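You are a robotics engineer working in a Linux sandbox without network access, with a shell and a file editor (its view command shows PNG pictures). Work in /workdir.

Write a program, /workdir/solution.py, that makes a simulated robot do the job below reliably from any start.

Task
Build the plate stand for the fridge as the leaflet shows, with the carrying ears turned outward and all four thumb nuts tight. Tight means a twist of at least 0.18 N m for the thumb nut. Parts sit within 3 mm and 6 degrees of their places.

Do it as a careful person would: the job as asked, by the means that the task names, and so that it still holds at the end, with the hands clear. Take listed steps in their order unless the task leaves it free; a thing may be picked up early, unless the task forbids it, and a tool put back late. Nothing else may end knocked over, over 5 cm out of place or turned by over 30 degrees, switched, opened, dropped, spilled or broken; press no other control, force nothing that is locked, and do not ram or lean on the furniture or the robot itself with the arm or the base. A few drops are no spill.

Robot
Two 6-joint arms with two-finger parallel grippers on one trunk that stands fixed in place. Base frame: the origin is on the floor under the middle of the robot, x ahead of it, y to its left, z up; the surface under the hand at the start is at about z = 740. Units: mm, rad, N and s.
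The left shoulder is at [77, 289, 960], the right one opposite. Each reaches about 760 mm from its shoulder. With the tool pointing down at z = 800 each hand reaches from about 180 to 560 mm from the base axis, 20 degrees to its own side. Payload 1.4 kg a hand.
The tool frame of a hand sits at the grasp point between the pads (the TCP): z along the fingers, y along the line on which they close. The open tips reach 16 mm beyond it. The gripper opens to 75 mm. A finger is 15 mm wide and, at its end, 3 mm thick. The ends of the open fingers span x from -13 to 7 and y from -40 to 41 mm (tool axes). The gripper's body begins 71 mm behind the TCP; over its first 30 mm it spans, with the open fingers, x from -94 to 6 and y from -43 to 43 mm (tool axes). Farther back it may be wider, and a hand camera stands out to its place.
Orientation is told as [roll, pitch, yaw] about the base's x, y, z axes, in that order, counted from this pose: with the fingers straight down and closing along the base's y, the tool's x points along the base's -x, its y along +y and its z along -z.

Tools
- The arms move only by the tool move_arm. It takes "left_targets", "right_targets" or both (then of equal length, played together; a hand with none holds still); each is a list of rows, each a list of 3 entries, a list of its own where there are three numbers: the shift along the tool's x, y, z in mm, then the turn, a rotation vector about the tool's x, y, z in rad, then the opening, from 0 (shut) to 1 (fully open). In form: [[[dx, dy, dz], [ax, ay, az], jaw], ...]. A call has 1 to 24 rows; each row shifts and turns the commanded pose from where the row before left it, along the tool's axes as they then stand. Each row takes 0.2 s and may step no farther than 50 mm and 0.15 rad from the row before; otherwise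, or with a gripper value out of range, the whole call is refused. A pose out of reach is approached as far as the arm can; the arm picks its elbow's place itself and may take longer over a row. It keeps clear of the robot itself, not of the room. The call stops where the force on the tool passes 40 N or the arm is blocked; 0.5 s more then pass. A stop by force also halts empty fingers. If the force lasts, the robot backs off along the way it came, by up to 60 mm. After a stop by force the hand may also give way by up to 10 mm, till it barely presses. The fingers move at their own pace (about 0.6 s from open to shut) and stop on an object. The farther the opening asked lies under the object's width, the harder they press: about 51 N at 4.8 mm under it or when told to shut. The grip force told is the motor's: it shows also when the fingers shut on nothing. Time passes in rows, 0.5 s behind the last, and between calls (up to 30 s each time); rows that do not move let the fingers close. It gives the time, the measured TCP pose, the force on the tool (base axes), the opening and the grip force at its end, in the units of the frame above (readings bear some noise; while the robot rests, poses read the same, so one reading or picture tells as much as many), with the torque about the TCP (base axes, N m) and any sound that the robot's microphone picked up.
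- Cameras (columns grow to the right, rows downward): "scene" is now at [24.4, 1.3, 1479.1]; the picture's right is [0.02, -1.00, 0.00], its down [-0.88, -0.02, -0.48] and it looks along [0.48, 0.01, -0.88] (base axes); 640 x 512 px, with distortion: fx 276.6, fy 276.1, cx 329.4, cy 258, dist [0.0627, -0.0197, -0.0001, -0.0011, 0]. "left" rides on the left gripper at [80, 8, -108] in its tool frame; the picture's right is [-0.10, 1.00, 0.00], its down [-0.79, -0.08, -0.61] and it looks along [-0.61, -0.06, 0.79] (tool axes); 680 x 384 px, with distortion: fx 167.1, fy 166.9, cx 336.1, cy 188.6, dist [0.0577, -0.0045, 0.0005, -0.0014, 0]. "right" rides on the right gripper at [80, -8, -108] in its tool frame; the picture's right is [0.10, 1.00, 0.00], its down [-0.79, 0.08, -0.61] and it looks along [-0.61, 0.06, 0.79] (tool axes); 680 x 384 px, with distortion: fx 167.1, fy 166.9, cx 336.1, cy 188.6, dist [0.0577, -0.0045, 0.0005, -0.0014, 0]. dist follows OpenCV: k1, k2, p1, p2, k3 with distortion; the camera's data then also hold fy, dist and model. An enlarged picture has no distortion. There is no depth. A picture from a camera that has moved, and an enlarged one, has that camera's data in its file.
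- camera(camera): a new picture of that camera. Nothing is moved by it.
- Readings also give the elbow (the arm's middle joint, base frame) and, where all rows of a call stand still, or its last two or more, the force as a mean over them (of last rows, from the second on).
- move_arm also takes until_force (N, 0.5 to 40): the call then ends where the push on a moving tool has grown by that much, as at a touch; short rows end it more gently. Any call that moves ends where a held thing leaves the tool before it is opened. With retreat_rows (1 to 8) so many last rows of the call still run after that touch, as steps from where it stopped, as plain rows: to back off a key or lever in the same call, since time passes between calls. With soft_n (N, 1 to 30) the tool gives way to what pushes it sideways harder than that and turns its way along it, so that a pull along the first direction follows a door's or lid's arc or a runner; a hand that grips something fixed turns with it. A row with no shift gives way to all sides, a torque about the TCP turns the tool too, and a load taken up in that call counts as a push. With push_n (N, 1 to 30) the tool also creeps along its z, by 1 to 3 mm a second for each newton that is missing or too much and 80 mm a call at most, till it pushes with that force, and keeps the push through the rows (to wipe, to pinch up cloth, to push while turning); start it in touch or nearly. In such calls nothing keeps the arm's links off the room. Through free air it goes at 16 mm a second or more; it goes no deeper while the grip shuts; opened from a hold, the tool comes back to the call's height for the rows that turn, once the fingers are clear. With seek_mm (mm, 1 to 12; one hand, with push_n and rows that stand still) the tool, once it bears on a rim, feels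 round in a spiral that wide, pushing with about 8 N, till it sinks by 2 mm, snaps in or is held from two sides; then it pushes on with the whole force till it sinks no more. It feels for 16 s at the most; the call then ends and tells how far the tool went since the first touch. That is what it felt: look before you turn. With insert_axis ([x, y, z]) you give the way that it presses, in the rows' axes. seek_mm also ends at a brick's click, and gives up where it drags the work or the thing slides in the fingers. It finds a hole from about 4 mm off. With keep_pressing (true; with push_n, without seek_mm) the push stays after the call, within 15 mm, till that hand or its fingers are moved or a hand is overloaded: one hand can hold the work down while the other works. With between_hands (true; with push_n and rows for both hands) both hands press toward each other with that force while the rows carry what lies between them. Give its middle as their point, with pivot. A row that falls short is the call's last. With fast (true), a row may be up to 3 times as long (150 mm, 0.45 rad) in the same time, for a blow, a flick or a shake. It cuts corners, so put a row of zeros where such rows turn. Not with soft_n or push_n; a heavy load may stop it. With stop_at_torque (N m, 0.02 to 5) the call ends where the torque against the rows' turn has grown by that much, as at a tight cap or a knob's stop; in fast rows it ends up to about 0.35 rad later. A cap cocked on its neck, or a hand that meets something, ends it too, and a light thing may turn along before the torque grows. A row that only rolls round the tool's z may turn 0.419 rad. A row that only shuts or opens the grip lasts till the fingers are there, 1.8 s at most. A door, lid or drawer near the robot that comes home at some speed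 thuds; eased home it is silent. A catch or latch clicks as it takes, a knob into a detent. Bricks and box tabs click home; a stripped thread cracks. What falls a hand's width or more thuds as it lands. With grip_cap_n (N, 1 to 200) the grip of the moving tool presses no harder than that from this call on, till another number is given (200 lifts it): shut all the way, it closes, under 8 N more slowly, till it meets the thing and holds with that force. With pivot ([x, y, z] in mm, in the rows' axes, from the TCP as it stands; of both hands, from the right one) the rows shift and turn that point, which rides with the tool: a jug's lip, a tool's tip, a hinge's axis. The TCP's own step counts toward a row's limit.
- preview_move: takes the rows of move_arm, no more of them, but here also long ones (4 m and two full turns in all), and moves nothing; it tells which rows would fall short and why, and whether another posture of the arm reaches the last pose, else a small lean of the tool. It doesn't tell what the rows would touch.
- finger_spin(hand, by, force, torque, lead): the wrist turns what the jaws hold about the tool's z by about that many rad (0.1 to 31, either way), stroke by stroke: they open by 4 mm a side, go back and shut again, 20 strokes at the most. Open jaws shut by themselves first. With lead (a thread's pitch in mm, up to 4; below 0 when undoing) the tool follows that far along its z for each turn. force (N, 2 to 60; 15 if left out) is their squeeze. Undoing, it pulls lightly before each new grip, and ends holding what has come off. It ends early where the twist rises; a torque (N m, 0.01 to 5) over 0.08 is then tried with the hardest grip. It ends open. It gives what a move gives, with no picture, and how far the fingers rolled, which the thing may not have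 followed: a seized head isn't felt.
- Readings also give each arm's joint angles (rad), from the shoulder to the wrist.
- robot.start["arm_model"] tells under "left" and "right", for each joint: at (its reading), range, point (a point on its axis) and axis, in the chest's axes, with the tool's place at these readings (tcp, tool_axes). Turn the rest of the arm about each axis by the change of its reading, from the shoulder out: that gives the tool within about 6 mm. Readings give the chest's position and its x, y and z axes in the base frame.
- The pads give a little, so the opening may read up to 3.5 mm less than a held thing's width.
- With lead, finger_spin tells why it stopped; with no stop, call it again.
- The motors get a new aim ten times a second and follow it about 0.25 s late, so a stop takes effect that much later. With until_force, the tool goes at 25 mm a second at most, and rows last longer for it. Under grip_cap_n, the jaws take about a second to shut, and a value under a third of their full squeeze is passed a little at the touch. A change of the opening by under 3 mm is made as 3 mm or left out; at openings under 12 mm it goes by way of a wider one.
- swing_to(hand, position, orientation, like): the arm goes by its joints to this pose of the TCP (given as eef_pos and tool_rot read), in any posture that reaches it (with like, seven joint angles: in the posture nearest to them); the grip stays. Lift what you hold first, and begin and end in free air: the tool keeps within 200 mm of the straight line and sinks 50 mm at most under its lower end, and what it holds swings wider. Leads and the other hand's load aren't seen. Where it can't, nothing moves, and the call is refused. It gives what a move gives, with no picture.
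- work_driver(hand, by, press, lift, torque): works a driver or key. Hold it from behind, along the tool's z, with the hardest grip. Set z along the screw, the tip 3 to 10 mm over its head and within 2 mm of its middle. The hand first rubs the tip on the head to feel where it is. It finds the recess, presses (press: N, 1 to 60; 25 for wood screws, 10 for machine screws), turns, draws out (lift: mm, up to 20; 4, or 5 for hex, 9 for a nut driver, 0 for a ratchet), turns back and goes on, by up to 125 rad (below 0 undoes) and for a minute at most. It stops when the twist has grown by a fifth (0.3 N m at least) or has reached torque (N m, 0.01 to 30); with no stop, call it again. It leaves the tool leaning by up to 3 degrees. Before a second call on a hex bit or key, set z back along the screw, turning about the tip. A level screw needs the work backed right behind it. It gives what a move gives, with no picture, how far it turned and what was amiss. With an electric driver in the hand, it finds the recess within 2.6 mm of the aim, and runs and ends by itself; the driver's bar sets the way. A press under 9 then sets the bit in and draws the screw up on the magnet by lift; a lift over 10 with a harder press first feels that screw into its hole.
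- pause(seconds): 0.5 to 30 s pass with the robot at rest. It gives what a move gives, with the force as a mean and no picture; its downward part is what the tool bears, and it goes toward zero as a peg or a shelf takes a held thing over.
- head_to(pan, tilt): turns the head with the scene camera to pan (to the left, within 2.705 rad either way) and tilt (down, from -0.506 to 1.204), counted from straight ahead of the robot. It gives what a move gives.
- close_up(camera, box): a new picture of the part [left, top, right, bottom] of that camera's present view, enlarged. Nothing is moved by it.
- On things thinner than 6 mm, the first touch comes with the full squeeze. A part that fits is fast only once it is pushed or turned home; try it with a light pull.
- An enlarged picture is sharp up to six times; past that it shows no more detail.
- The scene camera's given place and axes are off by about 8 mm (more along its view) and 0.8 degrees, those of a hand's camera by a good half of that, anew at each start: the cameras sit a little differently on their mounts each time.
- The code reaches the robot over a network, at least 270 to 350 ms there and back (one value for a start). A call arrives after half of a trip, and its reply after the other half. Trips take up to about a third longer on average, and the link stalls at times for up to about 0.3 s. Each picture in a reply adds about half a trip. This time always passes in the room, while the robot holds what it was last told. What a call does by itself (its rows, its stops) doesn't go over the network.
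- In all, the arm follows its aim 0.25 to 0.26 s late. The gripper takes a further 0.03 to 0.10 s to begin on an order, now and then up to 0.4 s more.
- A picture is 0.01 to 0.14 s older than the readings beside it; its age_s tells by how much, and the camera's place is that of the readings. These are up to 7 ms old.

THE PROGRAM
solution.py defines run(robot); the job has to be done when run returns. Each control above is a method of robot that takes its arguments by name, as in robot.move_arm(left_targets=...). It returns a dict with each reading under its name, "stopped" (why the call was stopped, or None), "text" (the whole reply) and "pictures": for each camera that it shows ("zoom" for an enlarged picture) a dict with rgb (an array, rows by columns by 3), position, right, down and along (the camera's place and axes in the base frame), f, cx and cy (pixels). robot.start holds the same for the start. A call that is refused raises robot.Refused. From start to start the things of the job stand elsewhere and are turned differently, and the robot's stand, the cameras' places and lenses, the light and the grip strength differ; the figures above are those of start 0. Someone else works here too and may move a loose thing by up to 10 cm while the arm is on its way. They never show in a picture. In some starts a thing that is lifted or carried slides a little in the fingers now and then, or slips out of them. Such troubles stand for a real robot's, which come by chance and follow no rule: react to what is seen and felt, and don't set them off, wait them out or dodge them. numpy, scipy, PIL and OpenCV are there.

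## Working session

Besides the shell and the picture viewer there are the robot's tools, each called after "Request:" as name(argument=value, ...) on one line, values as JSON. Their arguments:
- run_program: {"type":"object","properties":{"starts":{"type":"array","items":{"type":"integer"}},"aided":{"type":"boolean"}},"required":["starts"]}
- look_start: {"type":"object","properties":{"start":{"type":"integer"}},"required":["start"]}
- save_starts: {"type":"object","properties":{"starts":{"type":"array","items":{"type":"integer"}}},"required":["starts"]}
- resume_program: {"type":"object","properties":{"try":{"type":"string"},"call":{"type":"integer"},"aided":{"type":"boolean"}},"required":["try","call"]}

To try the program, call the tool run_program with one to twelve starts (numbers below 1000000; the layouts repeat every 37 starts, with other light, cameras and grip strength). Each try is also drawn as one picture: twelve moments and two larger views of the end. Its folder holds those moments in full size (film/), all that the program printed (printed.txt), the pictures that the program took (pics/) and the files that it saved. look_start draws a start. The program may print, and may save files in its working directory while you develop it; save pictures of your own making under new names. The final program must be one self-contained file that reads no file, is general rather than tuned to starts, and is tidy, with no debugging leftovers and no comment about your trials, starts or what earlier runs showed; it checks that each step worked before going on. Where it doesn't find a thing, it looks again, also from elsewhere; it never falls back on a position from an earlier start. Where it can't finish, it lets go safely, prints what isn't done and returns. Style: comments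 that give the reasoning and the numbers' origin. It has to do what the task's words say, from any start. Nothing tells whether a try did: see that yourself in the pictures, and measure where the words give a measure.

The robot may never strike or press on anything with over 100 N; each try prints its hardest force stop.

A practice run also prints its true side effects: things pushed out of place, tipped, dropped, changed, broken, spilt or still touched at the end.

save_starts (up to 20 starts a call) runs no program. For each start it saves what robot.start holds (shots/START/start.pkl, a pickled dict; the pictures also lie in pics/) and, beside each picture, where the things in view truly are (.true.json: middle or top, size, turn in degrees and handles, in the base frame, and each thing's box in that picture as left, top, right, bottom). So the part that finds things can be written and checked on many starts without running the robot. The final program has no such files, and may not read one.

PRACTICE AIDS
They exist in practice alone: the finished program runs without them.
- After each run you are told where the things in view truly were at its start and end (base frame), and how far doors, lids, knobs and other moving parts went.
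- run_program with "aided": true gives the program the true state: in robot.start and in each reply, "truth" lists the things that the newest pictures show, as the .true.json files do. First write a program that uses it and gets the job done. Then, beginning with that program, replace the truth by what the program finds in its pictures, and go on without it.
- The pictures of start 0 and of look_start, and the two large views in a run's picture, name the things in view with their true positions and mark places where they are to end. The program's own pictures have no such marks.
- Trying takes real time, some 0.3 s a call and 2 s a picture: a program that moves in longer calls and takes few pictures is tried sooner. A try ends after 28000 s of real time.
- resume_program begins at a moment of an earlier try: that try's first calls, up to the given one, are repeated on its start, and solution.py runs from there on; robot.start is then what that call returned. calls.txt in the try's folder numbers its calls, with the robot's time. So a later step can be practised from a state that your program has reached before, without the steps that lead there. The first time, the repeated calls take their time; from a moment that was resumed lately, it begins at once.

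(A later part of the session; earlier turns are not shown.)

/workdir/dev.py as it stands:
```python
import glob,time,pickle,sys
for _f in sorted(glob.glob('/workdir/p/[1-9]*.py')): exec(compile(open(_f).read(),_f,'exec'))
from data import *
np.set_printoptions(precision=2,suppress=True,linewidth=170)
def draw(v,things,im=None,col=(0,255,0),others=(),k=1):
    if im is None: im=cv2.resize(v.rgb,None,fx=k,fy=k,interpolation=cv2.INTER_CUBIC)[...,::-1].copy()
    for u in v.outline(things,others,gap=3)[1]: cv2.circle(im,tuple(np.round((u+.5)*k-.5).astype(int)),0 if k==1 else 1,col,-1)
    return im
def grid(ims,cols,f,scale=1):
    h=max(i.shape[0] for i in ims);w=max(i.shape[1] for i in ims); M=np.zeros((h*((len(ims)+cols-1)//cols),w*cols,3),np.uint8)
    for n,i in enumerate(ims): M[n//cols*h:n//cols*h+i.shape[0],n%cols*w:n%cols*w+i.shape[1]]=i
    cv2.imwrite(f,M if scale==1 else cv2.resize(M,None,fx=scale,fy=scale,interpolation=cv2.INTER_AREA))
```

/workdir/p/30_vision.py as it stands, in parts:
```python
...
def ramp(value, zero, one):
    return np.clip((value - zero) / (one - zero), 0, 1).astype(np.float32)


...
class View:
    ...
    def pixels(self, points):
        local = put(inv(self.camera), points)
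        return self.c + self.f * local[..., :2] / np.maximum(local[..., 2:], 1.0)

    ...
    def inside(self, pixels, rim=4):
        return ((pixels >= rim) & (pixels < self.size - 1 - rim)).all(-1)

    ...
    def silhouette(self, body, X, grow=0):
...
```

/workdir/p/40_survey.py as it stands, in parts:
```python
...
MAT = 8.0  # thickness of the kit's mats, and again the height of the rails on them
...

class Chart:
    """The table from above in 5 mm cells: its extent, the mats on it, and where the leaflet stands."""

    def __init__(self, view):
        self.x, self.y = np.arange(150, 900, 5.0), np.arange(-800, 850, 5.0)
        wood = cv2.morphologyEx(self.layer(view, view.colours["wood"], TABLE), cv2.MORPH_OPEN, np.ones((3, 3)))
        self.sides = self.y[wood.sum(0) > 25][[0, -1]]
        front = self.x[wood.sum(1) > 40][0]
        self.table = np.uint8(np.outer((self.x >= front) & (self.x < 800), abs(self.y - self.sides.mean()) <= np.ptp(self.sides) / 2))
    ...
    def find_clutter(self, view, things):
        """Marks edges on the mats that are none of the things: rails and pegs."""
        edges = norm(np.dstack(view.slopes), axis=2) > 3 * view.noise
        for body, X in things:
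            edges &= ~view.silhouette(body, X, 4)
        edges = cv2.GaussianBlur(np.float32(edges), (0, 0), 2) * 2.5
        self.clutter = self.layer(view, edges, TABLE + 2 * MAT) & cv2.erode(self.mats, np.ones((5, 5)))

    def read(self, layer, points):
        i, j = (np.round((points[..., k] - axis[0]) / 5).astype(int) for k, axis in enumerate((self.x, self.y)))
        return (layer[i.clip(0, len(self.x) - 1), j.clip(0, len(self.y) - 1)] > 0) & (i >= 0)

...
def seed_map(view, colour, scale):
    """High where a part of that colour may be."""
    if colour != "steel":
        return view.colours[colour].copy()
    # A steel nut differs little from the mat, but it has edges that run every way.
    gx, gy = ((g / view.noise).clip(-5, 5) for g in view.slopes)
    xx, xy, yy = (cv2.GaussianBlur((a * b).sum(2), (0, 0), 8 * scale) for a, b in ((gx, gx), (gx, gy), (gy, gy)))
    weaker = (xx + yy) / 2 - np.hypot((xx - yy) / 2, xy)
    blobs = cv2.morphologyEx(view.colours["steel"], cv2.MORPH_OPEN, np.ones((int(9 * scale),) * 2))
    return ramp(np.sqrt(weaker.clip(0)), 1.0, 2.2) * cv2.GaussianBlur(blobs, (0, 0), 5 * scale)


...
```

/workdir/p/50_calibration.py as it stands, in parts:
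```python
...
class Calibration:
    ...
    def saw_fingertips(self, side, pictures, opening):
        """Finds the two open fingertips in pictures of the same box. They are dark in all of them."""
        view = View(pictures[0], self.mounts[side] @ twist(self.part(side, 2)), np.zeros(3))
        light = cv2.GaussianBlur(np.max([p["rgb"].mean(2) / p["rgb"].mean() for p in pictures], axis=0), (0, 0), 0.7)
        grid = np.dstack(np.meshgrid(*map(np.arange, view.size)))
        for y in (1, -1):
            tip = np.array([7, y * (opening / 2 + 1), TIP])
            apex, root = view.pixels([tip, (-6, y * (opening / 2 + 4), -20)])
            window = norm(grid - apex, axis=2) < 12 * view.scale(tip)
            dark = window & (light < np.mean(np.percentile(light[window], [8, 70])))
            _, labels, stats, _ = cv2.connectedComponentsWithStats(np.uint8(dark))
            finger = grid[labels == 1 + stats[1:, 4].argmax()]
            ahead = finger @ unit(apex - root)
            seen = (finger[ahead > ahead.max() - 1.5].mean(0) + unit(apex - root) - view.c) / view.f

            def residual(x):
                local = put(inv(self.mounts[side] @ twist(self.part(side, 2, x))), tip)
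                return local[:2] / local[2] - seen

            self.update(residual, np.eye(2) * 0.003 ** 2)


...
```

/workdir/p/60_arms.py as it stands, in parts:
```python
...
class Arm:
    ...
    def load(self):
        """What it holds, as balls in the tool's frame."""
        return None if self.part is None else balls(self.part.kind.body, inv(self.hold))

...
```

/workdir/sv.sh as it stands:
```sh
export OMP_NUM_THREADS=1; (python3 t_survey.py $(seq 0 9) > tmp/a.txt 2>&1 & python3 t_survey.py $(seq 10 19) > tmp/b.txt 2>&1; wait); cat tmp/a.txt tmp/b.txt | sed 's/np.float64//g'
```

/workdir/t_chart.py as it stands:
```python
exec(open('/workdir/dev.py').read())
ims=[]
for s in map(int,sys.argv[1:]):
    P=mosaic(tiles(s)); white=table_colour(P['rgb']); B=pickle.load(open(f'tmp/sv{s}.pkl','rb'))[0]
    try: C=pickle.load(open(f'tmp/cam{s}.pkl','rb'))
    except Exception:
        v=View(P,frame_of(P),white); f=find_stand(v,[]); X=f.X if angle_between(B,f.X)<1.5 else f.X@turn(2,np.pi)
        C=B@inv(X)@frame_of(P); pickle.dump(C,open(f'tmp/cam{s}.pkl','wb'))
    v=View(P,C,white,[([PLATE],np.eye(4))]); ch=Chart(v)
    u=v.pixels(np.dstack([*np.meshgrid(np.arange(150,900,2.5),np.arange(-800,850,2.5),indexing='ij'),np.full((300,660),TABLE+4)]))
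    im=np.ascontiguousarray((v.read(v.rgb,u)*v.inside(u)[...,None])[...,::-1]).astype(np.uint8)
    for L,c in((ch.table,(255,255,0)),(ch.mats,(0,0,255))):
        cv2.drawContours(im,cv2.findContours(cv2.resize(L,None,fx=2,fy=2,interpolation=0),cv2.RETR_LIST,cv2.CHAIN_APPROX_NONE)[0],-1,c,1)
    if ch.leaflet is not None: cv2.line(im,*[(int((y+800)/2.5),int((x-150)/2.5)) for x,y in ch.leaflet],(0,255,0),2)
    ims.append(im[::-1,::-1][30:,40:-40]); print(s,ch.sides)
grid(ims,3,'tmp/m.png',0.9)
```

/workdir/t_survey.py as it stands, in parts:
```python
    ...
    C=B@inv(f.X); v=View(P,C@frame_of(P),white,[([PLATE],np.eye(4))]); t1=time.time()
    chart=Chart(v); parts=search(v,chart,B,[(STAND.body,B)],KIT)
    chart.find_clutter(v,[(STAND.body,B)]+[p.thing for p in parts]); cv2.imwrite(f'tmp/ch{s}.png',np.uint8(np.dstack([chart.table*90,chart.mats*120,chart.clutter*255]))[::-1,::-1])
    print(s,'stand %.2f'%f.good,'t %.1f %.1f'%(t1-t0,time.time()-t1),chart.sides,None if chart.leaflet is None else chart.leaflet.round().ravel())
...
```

View /workdir/tmp/m.png

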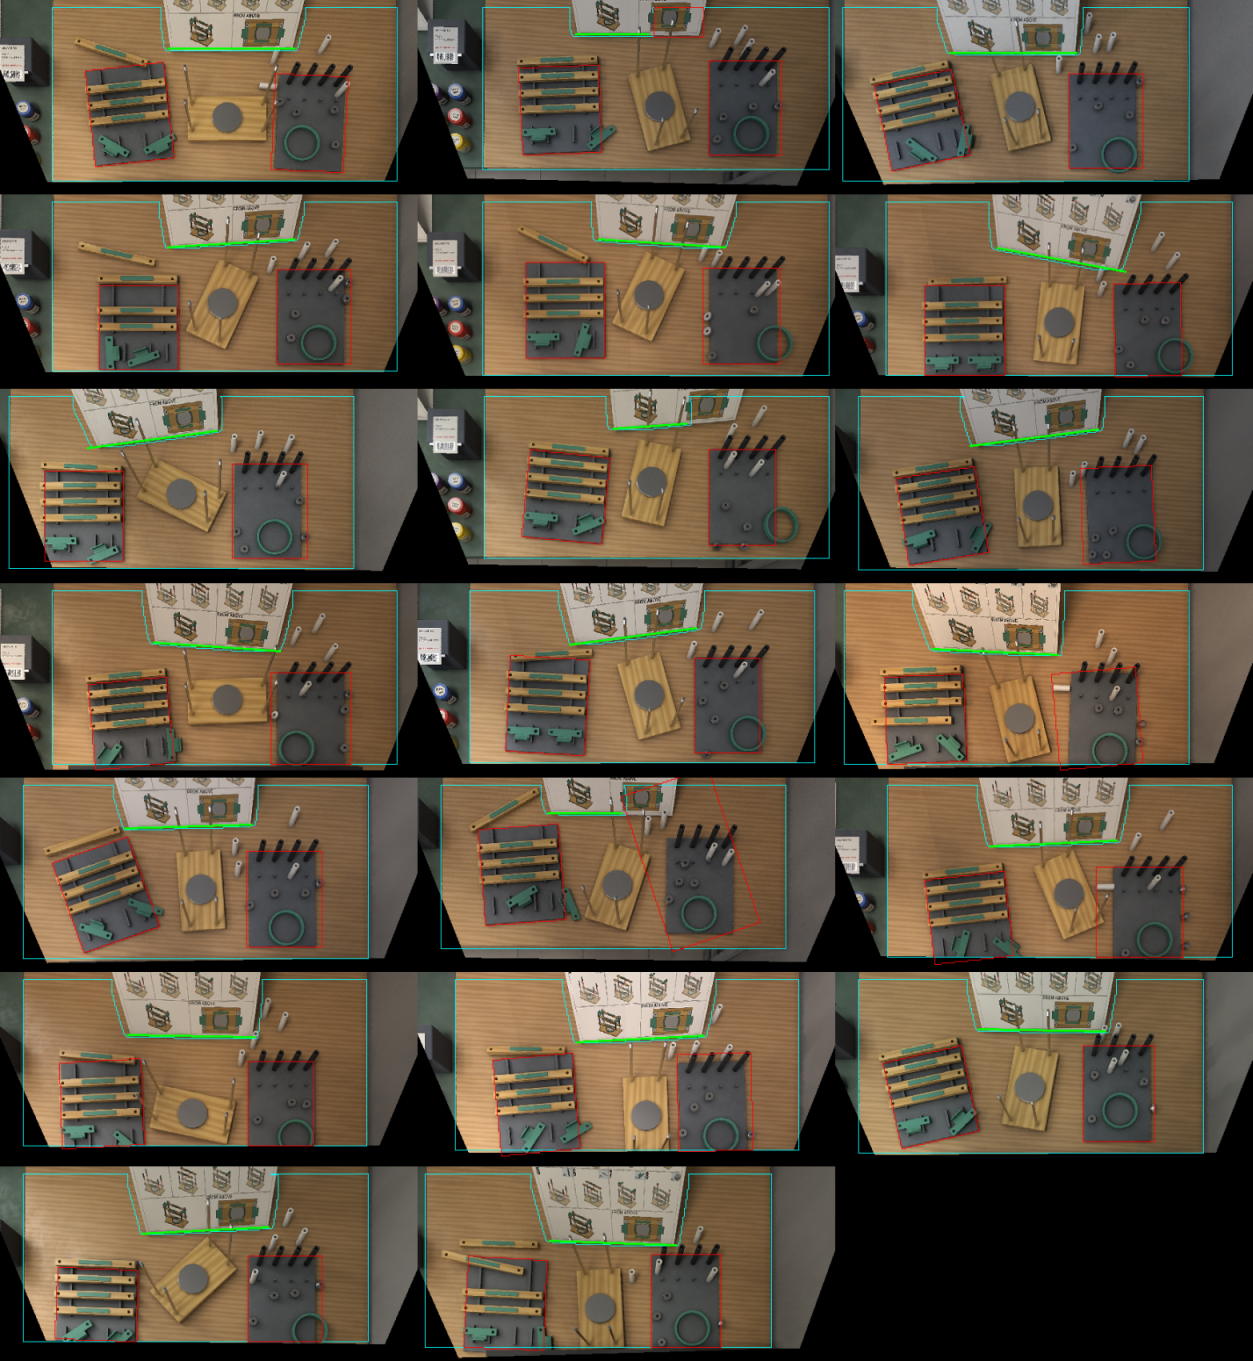

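```bash
cd /workdir; python3 - <<'E'
s=open('p/40_survey.py').read()
a=s.index('class Chart:'); b=s.index('    def read(self, layer, points):')
s=s[:a]+'''def morph(layer, operation, rows, columns):
    return cv2.morphologyEx(layer, operation, np.ones((rows, columns)))


def blobs(layer, rows, columns, least):
    """The groups of more than `least` cells, largest first, where gaps of so many cells don't part a group."""
    _, labels, stats, _ = cv2.connectedComponentsWithStats(morph(layer, cv2.MORPH_CLOSE, rows, columns))
    return [cv2.findNonZero(layer * (labels == k)) for k in 1 + np.argsort(-stats[1:, 4]) if stats[k, 4] > least]


class Chart:
    """The table from above in 5 mm cells: its extent, the mats on it, and where the leaflet stands."""

    def __init__(self, view, things):
        self.x, self.y = np.arange(150, 900, 5.0), np.arange(-800, 850, 5.0)
        grid = np.dstack(np.meshgrid(self.x, self.y, indexing="ij"))
        bare = ~np.any([view.silhouette(body, X, 4) for body, X in things], axis=0)

        def layer(image, height):
            u = view.pixels(np.insert(grid, 2, height, axis=2))
            return np.uint8(view.read(image, u) * view.inside(u) > 0.5)

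        wood = morph(layer(view.colours["wood"], TABLE), cv2.MORPH_OPEN, 3, 3)
        self.sides = self.y[wood.sum(0) > 25][[0, -1]]
        self.table = np.uint8(np.outer((self.x >= self.x[wood.sum(1) > 40][0]) & (self.x < 800),
                                       (self.y >= self.sides[0]) & (self.y <= self.sides[1])))
        inner = morph(self.table, cv2.MORPH_ERODE, 1, 9)
        # The leaflet is the one large white thing; the near edge of its outline is where it stands.
        white = layer(view.colours["white"] * bare, TABLE) & inner & (self.x > 500)[:, None]
        self.leaflet = None
        for cells in blobs(morph(white, cv2.MORPH_OPEN, 2, 7), 5, 15, 400)[:1]:
            card = cv2.fillConvexPoly(np.zeros_like(white), cv2.convexHull(cells), 1)
            near = np.where(card.any(0), self.x[card.argmax(0)], np.inf)
            foot = np.flatnonzero(near < np.median(near[np.isfinite(near)]) + 45)
            line = cv2.fitLine(np.float32(np.column_stack([self.y[foot], near[foot]])), cv2.DIST_FAIR, 3, 0.01, 0.01)[:, 0]
            self.leaflet = np.array([(line[3] + (y - line[2]) * line[1] / line[0], y) for y in self.y[foot[[0, -1]]]])
            self.table &= 1 - morph(card, cv2.MORPH_DILATE, 3, 7)
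        # The mats are the large blue-grey rectangles; parts on them cut them into strips.
        grey = layer(view.colours["grey"] * bare, TABLE + MAT) & self.table & inner
        self.mats = np.zeros_like(grey)
        for cells in blobs(morph(grey, cv2.MORPH_OPEN, 2, 7), 19, 7, 500):
            cv2.fillConvexPoly(self.mats, np.int32(np.round(cv2.boxPoints(cv2.minAreaRect(cells)))), 1)
        # Edges on the mats that are none of the things are rails and pegs.
        edges = np.float32(bare & (norm(np.dstack(view.slopes), axis=2) > 3 * view.noise))
        self.clutter = layer(2.5 * cv2.GaussianBlur(edges, (0, 0), 2), TABLE + 2 * MAT) & morph(self.mats, cv2.MORPH_ERODE, 5, 5)

'''+s[b:]
s=s.replace('''    blobs = cv2.morphologyEx(view.colours["steel"], cv2.MORPH_OPEN, np.ones((int(9 * scale),) * 2))
    return ramp(np.sqrt(weaker.clip(0)), 1.0, 2.2) * cv2.GaussianBlur(blobs, (0, 0), 5 * scale)''','''    steel = morph(view.colours["steel"], cv2.MORPH_OPEN, int(9 * scale), int(9 * scale))
    return ramp(np.sqrt(weaker.clip(0)), 1.0, 2.2) * cv2.GaussianBlur(steel, (0, 0), 5 * scale)''')
open('p/40_survey.py','w').write(s)
s=open('t_chart.py').read()
s=s.replace("ch=Chart(v)","K={k.name:k for k in KIT}; ch=Chart(v,[(STAND.body,B)]+[(K[n].body,X) for n,X,g in pickle.load(open(f'tmp/sv{s}.pkl','rb'))[1]])")
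open('t_chart.py','w').write(s)
s=open('t_survey.py').read()
s=s.replace("chart=Chart(v); parts","chart=Chart(v,[(STAND.body,B)]); parts").replace("chart.find_clutter(v,[","chart=Chart(v,[")
open('t_survey.py','w').write(s)
s=open('p/50_calibration.py').read()
s=s.replace("tip = np.array([7, y * (opening / 2 + 1), TIP])","tip = np.array([5.2, y * (opening / 2 + 1), 14.7])  # the rounded corner that the camera sees")
open('p/50_calibration.py','w').write(s)
E
sh sv.sh | cut -c1-170; python3 t_chart.py $(seq 0 19) >/dev/null; python3 -c "
import cv2;im=cv2.imread('tmp/m.png');cv2.imwrite('tmp/m.png',cv2.resize(im,None,fx=.7,fy=.7,interpolation=cv2.INTER_AREA))"
```

```text
0 stand 0.85 t 2.4 3.2 [-630.  565.] [ 661. -275.  654.  165.]
      short  | 0.95 T1 1,-1,-0 | 0.87 T1 -6,3,8 | 0.87 T94 -6,2,10 | 0.87 T2 -6,4,8
1 stand 0.79 t 1.8 3.3 [-680.  520.] [ 710. -240.  710.  200.]
      bar  | 0.98 T0 2,-1,-0 | 0.97 T0 2,0,-0 | 0.97 T0 2,-1,-0 | 0.89 T1 6,0,-5
      ear  | 0.83 T8 0,1,2 | 0.72 T0 5,2,-2
   !! short  | 0.95 T1 -3,-2,0 | 0.87 T1 -1,-2,0 | 0.87 T1 -2,-3,0
2 stand 0.86 t 1.8 4.0 [-480.  720.] [645. -90. 645. 350.]
      bar  | 0.95 T0 -3,-1,0 | 0.92 T0 -3,-1,-0 | 0.90 T1 -3,-0,-0 | 0.81 T1 2,5,-8
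      ear  | 0.80 T6 -4,-4,4 | 0.64 T0 -3,-3,5
      short  | 0.84 T1 1,2,0 | 0.83 T1 2,1,0 | 0.83 T1 2,2,0 | 0.83 T1 -5,1,8
3 stand 0.87 t 2.1 3.3 [-630.  565.] [ 675. -275.  647.  165.]
      bar  | 0.97 T0 2,0,-0 | 0.95 T1 2,1,-1 | 0.88 T2 11,3,-14 | 0.80 T0 2,-2,0
      ear  | 0.70 T6 1,1,0 | 0.70 T3 2,2,1
4 stand 0.87 t 1.7 3.9 [-680.  520.] [ 647. -320.  672.  120.]
      ear  | 0.73 T1 -0,-0,-2 | 0.71 T1 -1,0,-2
      short  | 0.89 T1 2,-1,0 | 0.86 T1 1,0,0 | 0.81 T2 -5,3,8 | 0.75 T0 2,-1,0
      thumb  | 0.88 T8 @259,-268 | 0.69 T40 @340,-255 | 0.69 T6 @414,-410 | 0.66 T28 @392,-254
5 stand 0.84 t 2.1 3.6 [-630.  570.] [ 564. -260.  644.  185.]
      bar  | 0.95 T1 -1,0,-0 | 0.94 T1 -1,0,-0 | 0.93 T1 -1,0,-0 | 0.67 T0 -1,1,-1
      thumb  | 0.87 T24 @229,-271 | 0.78 T32 @381,-393 | 0.73 T30 @384,-322 | 0.71 T7 @281,-231
6 stand 0.88 t 1.8 3.0 [-480.  715.] [686.  -5. 622. 445.]
      ear  | 0.77 T1 3,4,-3 | 0.77 T167 1,-1,-6
7 stand 0.88 t 1.4 4.7 [-680.  515.] [ 724. -360.  686.   75.]
      bar  | 0.96 T0 1,0,-0 | 0.95 T0 1,-0,-0 | 0.95 T1 1,-0,-0 | 0.82 T0 7,1,-7
      ear  | 0.69 T0 3,2,-3 | 0.68 T1 2,1,-2
   !! short  | 0.91 T1 -1,-1,0 | 0.91 T1 -1,-1,0 | 0.89 T1 -1,-2,0
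      thumb  | 0.83 T49 @277,-289 | 0.81 T45 @270,-385 | 0.75 T6 @337,-387 | 0.64 T6 @407,-314
8 stand 0.89 t 1.9 3.3 [-530.  665.] [ 689. -165.  631.  280.]
      bar  | 0.98 T0 2,-0,-0 | 0.98 T0 2,-0,-0 | 0.96 T0 2,-1,-0 | 0.86 T0 6,1,-6
      ear  | 0.73 T9 0,-0,2 | 0.68 T0 4,3,-3
      short  | 0.88 T0 -0,-1,0 | 0.86 T1 -2,-2,0 | 0.85 T1 -7,0,8 | 0.84 T1 -3,-1,0
9 stand 0.86 t 2.0 3.1 [-630.  565.] [ 594. -225.  624.  215.]
      bar  | 0.97 T0 1,0,-1 | 0.97 T0 1,0,-0 | 0.97 T0 1,-0,-0 | 0.89 T1 5,3,-8
      ear  | 0.85 T0 2,2,-3 | 0.56 T8 0,1,4
10 stand 0.77 t 2.5 3.1 [-630.  565.] [ 673. -220.  614.  220.]
      bar  | 0.98 T0 -1,1,-0 | 0.98 T0 -1,1,0 | 0.97 T0 -1,-0,-0 | 0.68 T3 -6,-2,7
11 stand 0.86 t 2.6 4.3 [-480.  715.] [581. -25. 602. 415.]
      bar  | 0.98 T0 -1,-0,-0 | 0.98 T0 -1,-1,-0 | 0.98 T0 -1,-1,-0 | 0.90 T0 4,3,-8
      ear  | 0.81 T1 0,1,-3 | 0.70 T0 -0,1,-2
      short  | 0.97 T92 -5,-1,10 | 0.91 T0 -0,-0,-0 | 0.88 T1 0,-1,0 | 0.87 T1 0,-0,0
12 stand 0.90 t 1.8 3.6 [-530.  665.] [ 667. -125.  653.  315.]
      ear  | 0.79 T0 -2,1,-2 | 0.60 T6 -1,-2,0
13 stand 0.82 t 1.4 2.7 [-530.  665.] [705. -80. 705. 295.]
      short  | 0.91 T1 -3,-2,0 | 0.85 T1 -8,-1,8 | 0.82 T0 -2,-2,0 | 0.81 T2 -8,-2,8
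14 stand 0.77 t 1.8 4.1 [-630.  565.] [ 611. -230.  593.  210.]
      bar  | 0.95 T1 1,-0,-0 | 0.94 T1 2,-0,-0 | 0.94 T1 2,1,-0 | 0.80 T0 5,1,-6
      ear  | 0.74 T170 0,1,-9 | 0.61 T158 1,1,-1
      short  | 0.91 T0 -1,-1,0 | 0.87 T1 -1,-2,0 | 0.86 T1 -1,-1,0 | 0.72 T88 -5,2,9
   !! thumb  | 0.86 T23 @212,-254 | 0.72 T86 @234,-462 | 0.64 T23 @333,-459
15 stand 0.81 t 1.9 4.0 [-525.  665.] [ 604. -135.  611.  310.]
      bar  | 0.98 T0 -1,0,-0 | 0.98 T0 -1,0,-0 | 0.97 T0 -1,0,-0 | 0.78 T3 2,3,-5
      ear  | 0.89 T1 2,4,-7 | 0.74 T0 1,2,-3
   !! thumb  | 0.79 T23 @305,-143 | 0.75 T8 -0,-0,2 | 0.71 T6 @363,-259
16 stand 0.83 t 2.4 5.7 [-575.  615.] [ 608. -245.  586.  195.]
      bar  | 0.98 T0 -1,-0,-0 | 0.97 T0 -1,-1,-0 | 0.96 T0 -1,-0,-0 | 0.62 T4 2,1,-2
      short  | 0.89 T1 -5,3,8 | 0.86 T0 1,0,0 | 0.81 T1 1,0,0 | 0.54 T2 -4,3,8
      thumb  | 0.95 T3 @346,-207 | 0.91 T6 @259,-169 | 0.76 T7 @254,-398 | 0.71 T6 @383,-258
17 stand 0.84 t 1.5 3.6 [-530.  665.] [ 623. -190.  631.  250.]
      bar  | 0.97 T0 -1,0,-0 | 0.97 T0 -2,-0,-0 | 0.95 T0 -2,0,-0 | 0.80 T0 3,5,-8
      ear  | 0.73 T1 -0,1,-3 | 0.67 T6 -0,1,-1
   !! short  | 0.86 T1 1,0,0 | 0.85 T1 2,0,0 | 0.72 T0 1,1,0
      long   | 0.83 T1 2,0,-0 | 0.77 T0 1,0,-0 | 0.72 T1 1,0,-0 | 0.68 T4 3,-1,0
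18 stand 0.83 t 1.8 6.1 [-530.  665.] [ 620. -185.  597.  255.]
      bar  | 0.98 T0 1,-0,-0 | 0.98 T0 1,-1,-0 | 0.98 T0 1,-0,-0 | 0.89 T1 5,3,-9
      ear  | 0.85 T0 2,3,-6 | 0.70 T0 3,3,-2
      short  | 0.87 T1 -2,-1,0 | 0.86 T0 -1,-0,0 | 0.81 T1 -2,-1,0 | 0.71 T0 -1,-1,0
19 stand 0.85 t 1.5 3.7 [-480.  720.] [ 557. -150.  573.  290.]
      bar  | 0.97 T1 -2,-0,0 | 0.93 T1 -2,-1,0 | 0.89 T0 -5,-4,1 | 0.85 T0 -3,1,0
      long   | 0.84 T1 2,0,-0 | 0.84 T1 3,0,-0 | 0.78 T1 3,0,-0 | 0.71 T0 1,1,-0
      thumb  | 0.78 T57 @349,511 | 0.77 T14 @209,-97 | 0.73 T27 @368,-116 | 0.71 T11 @296,-82
```

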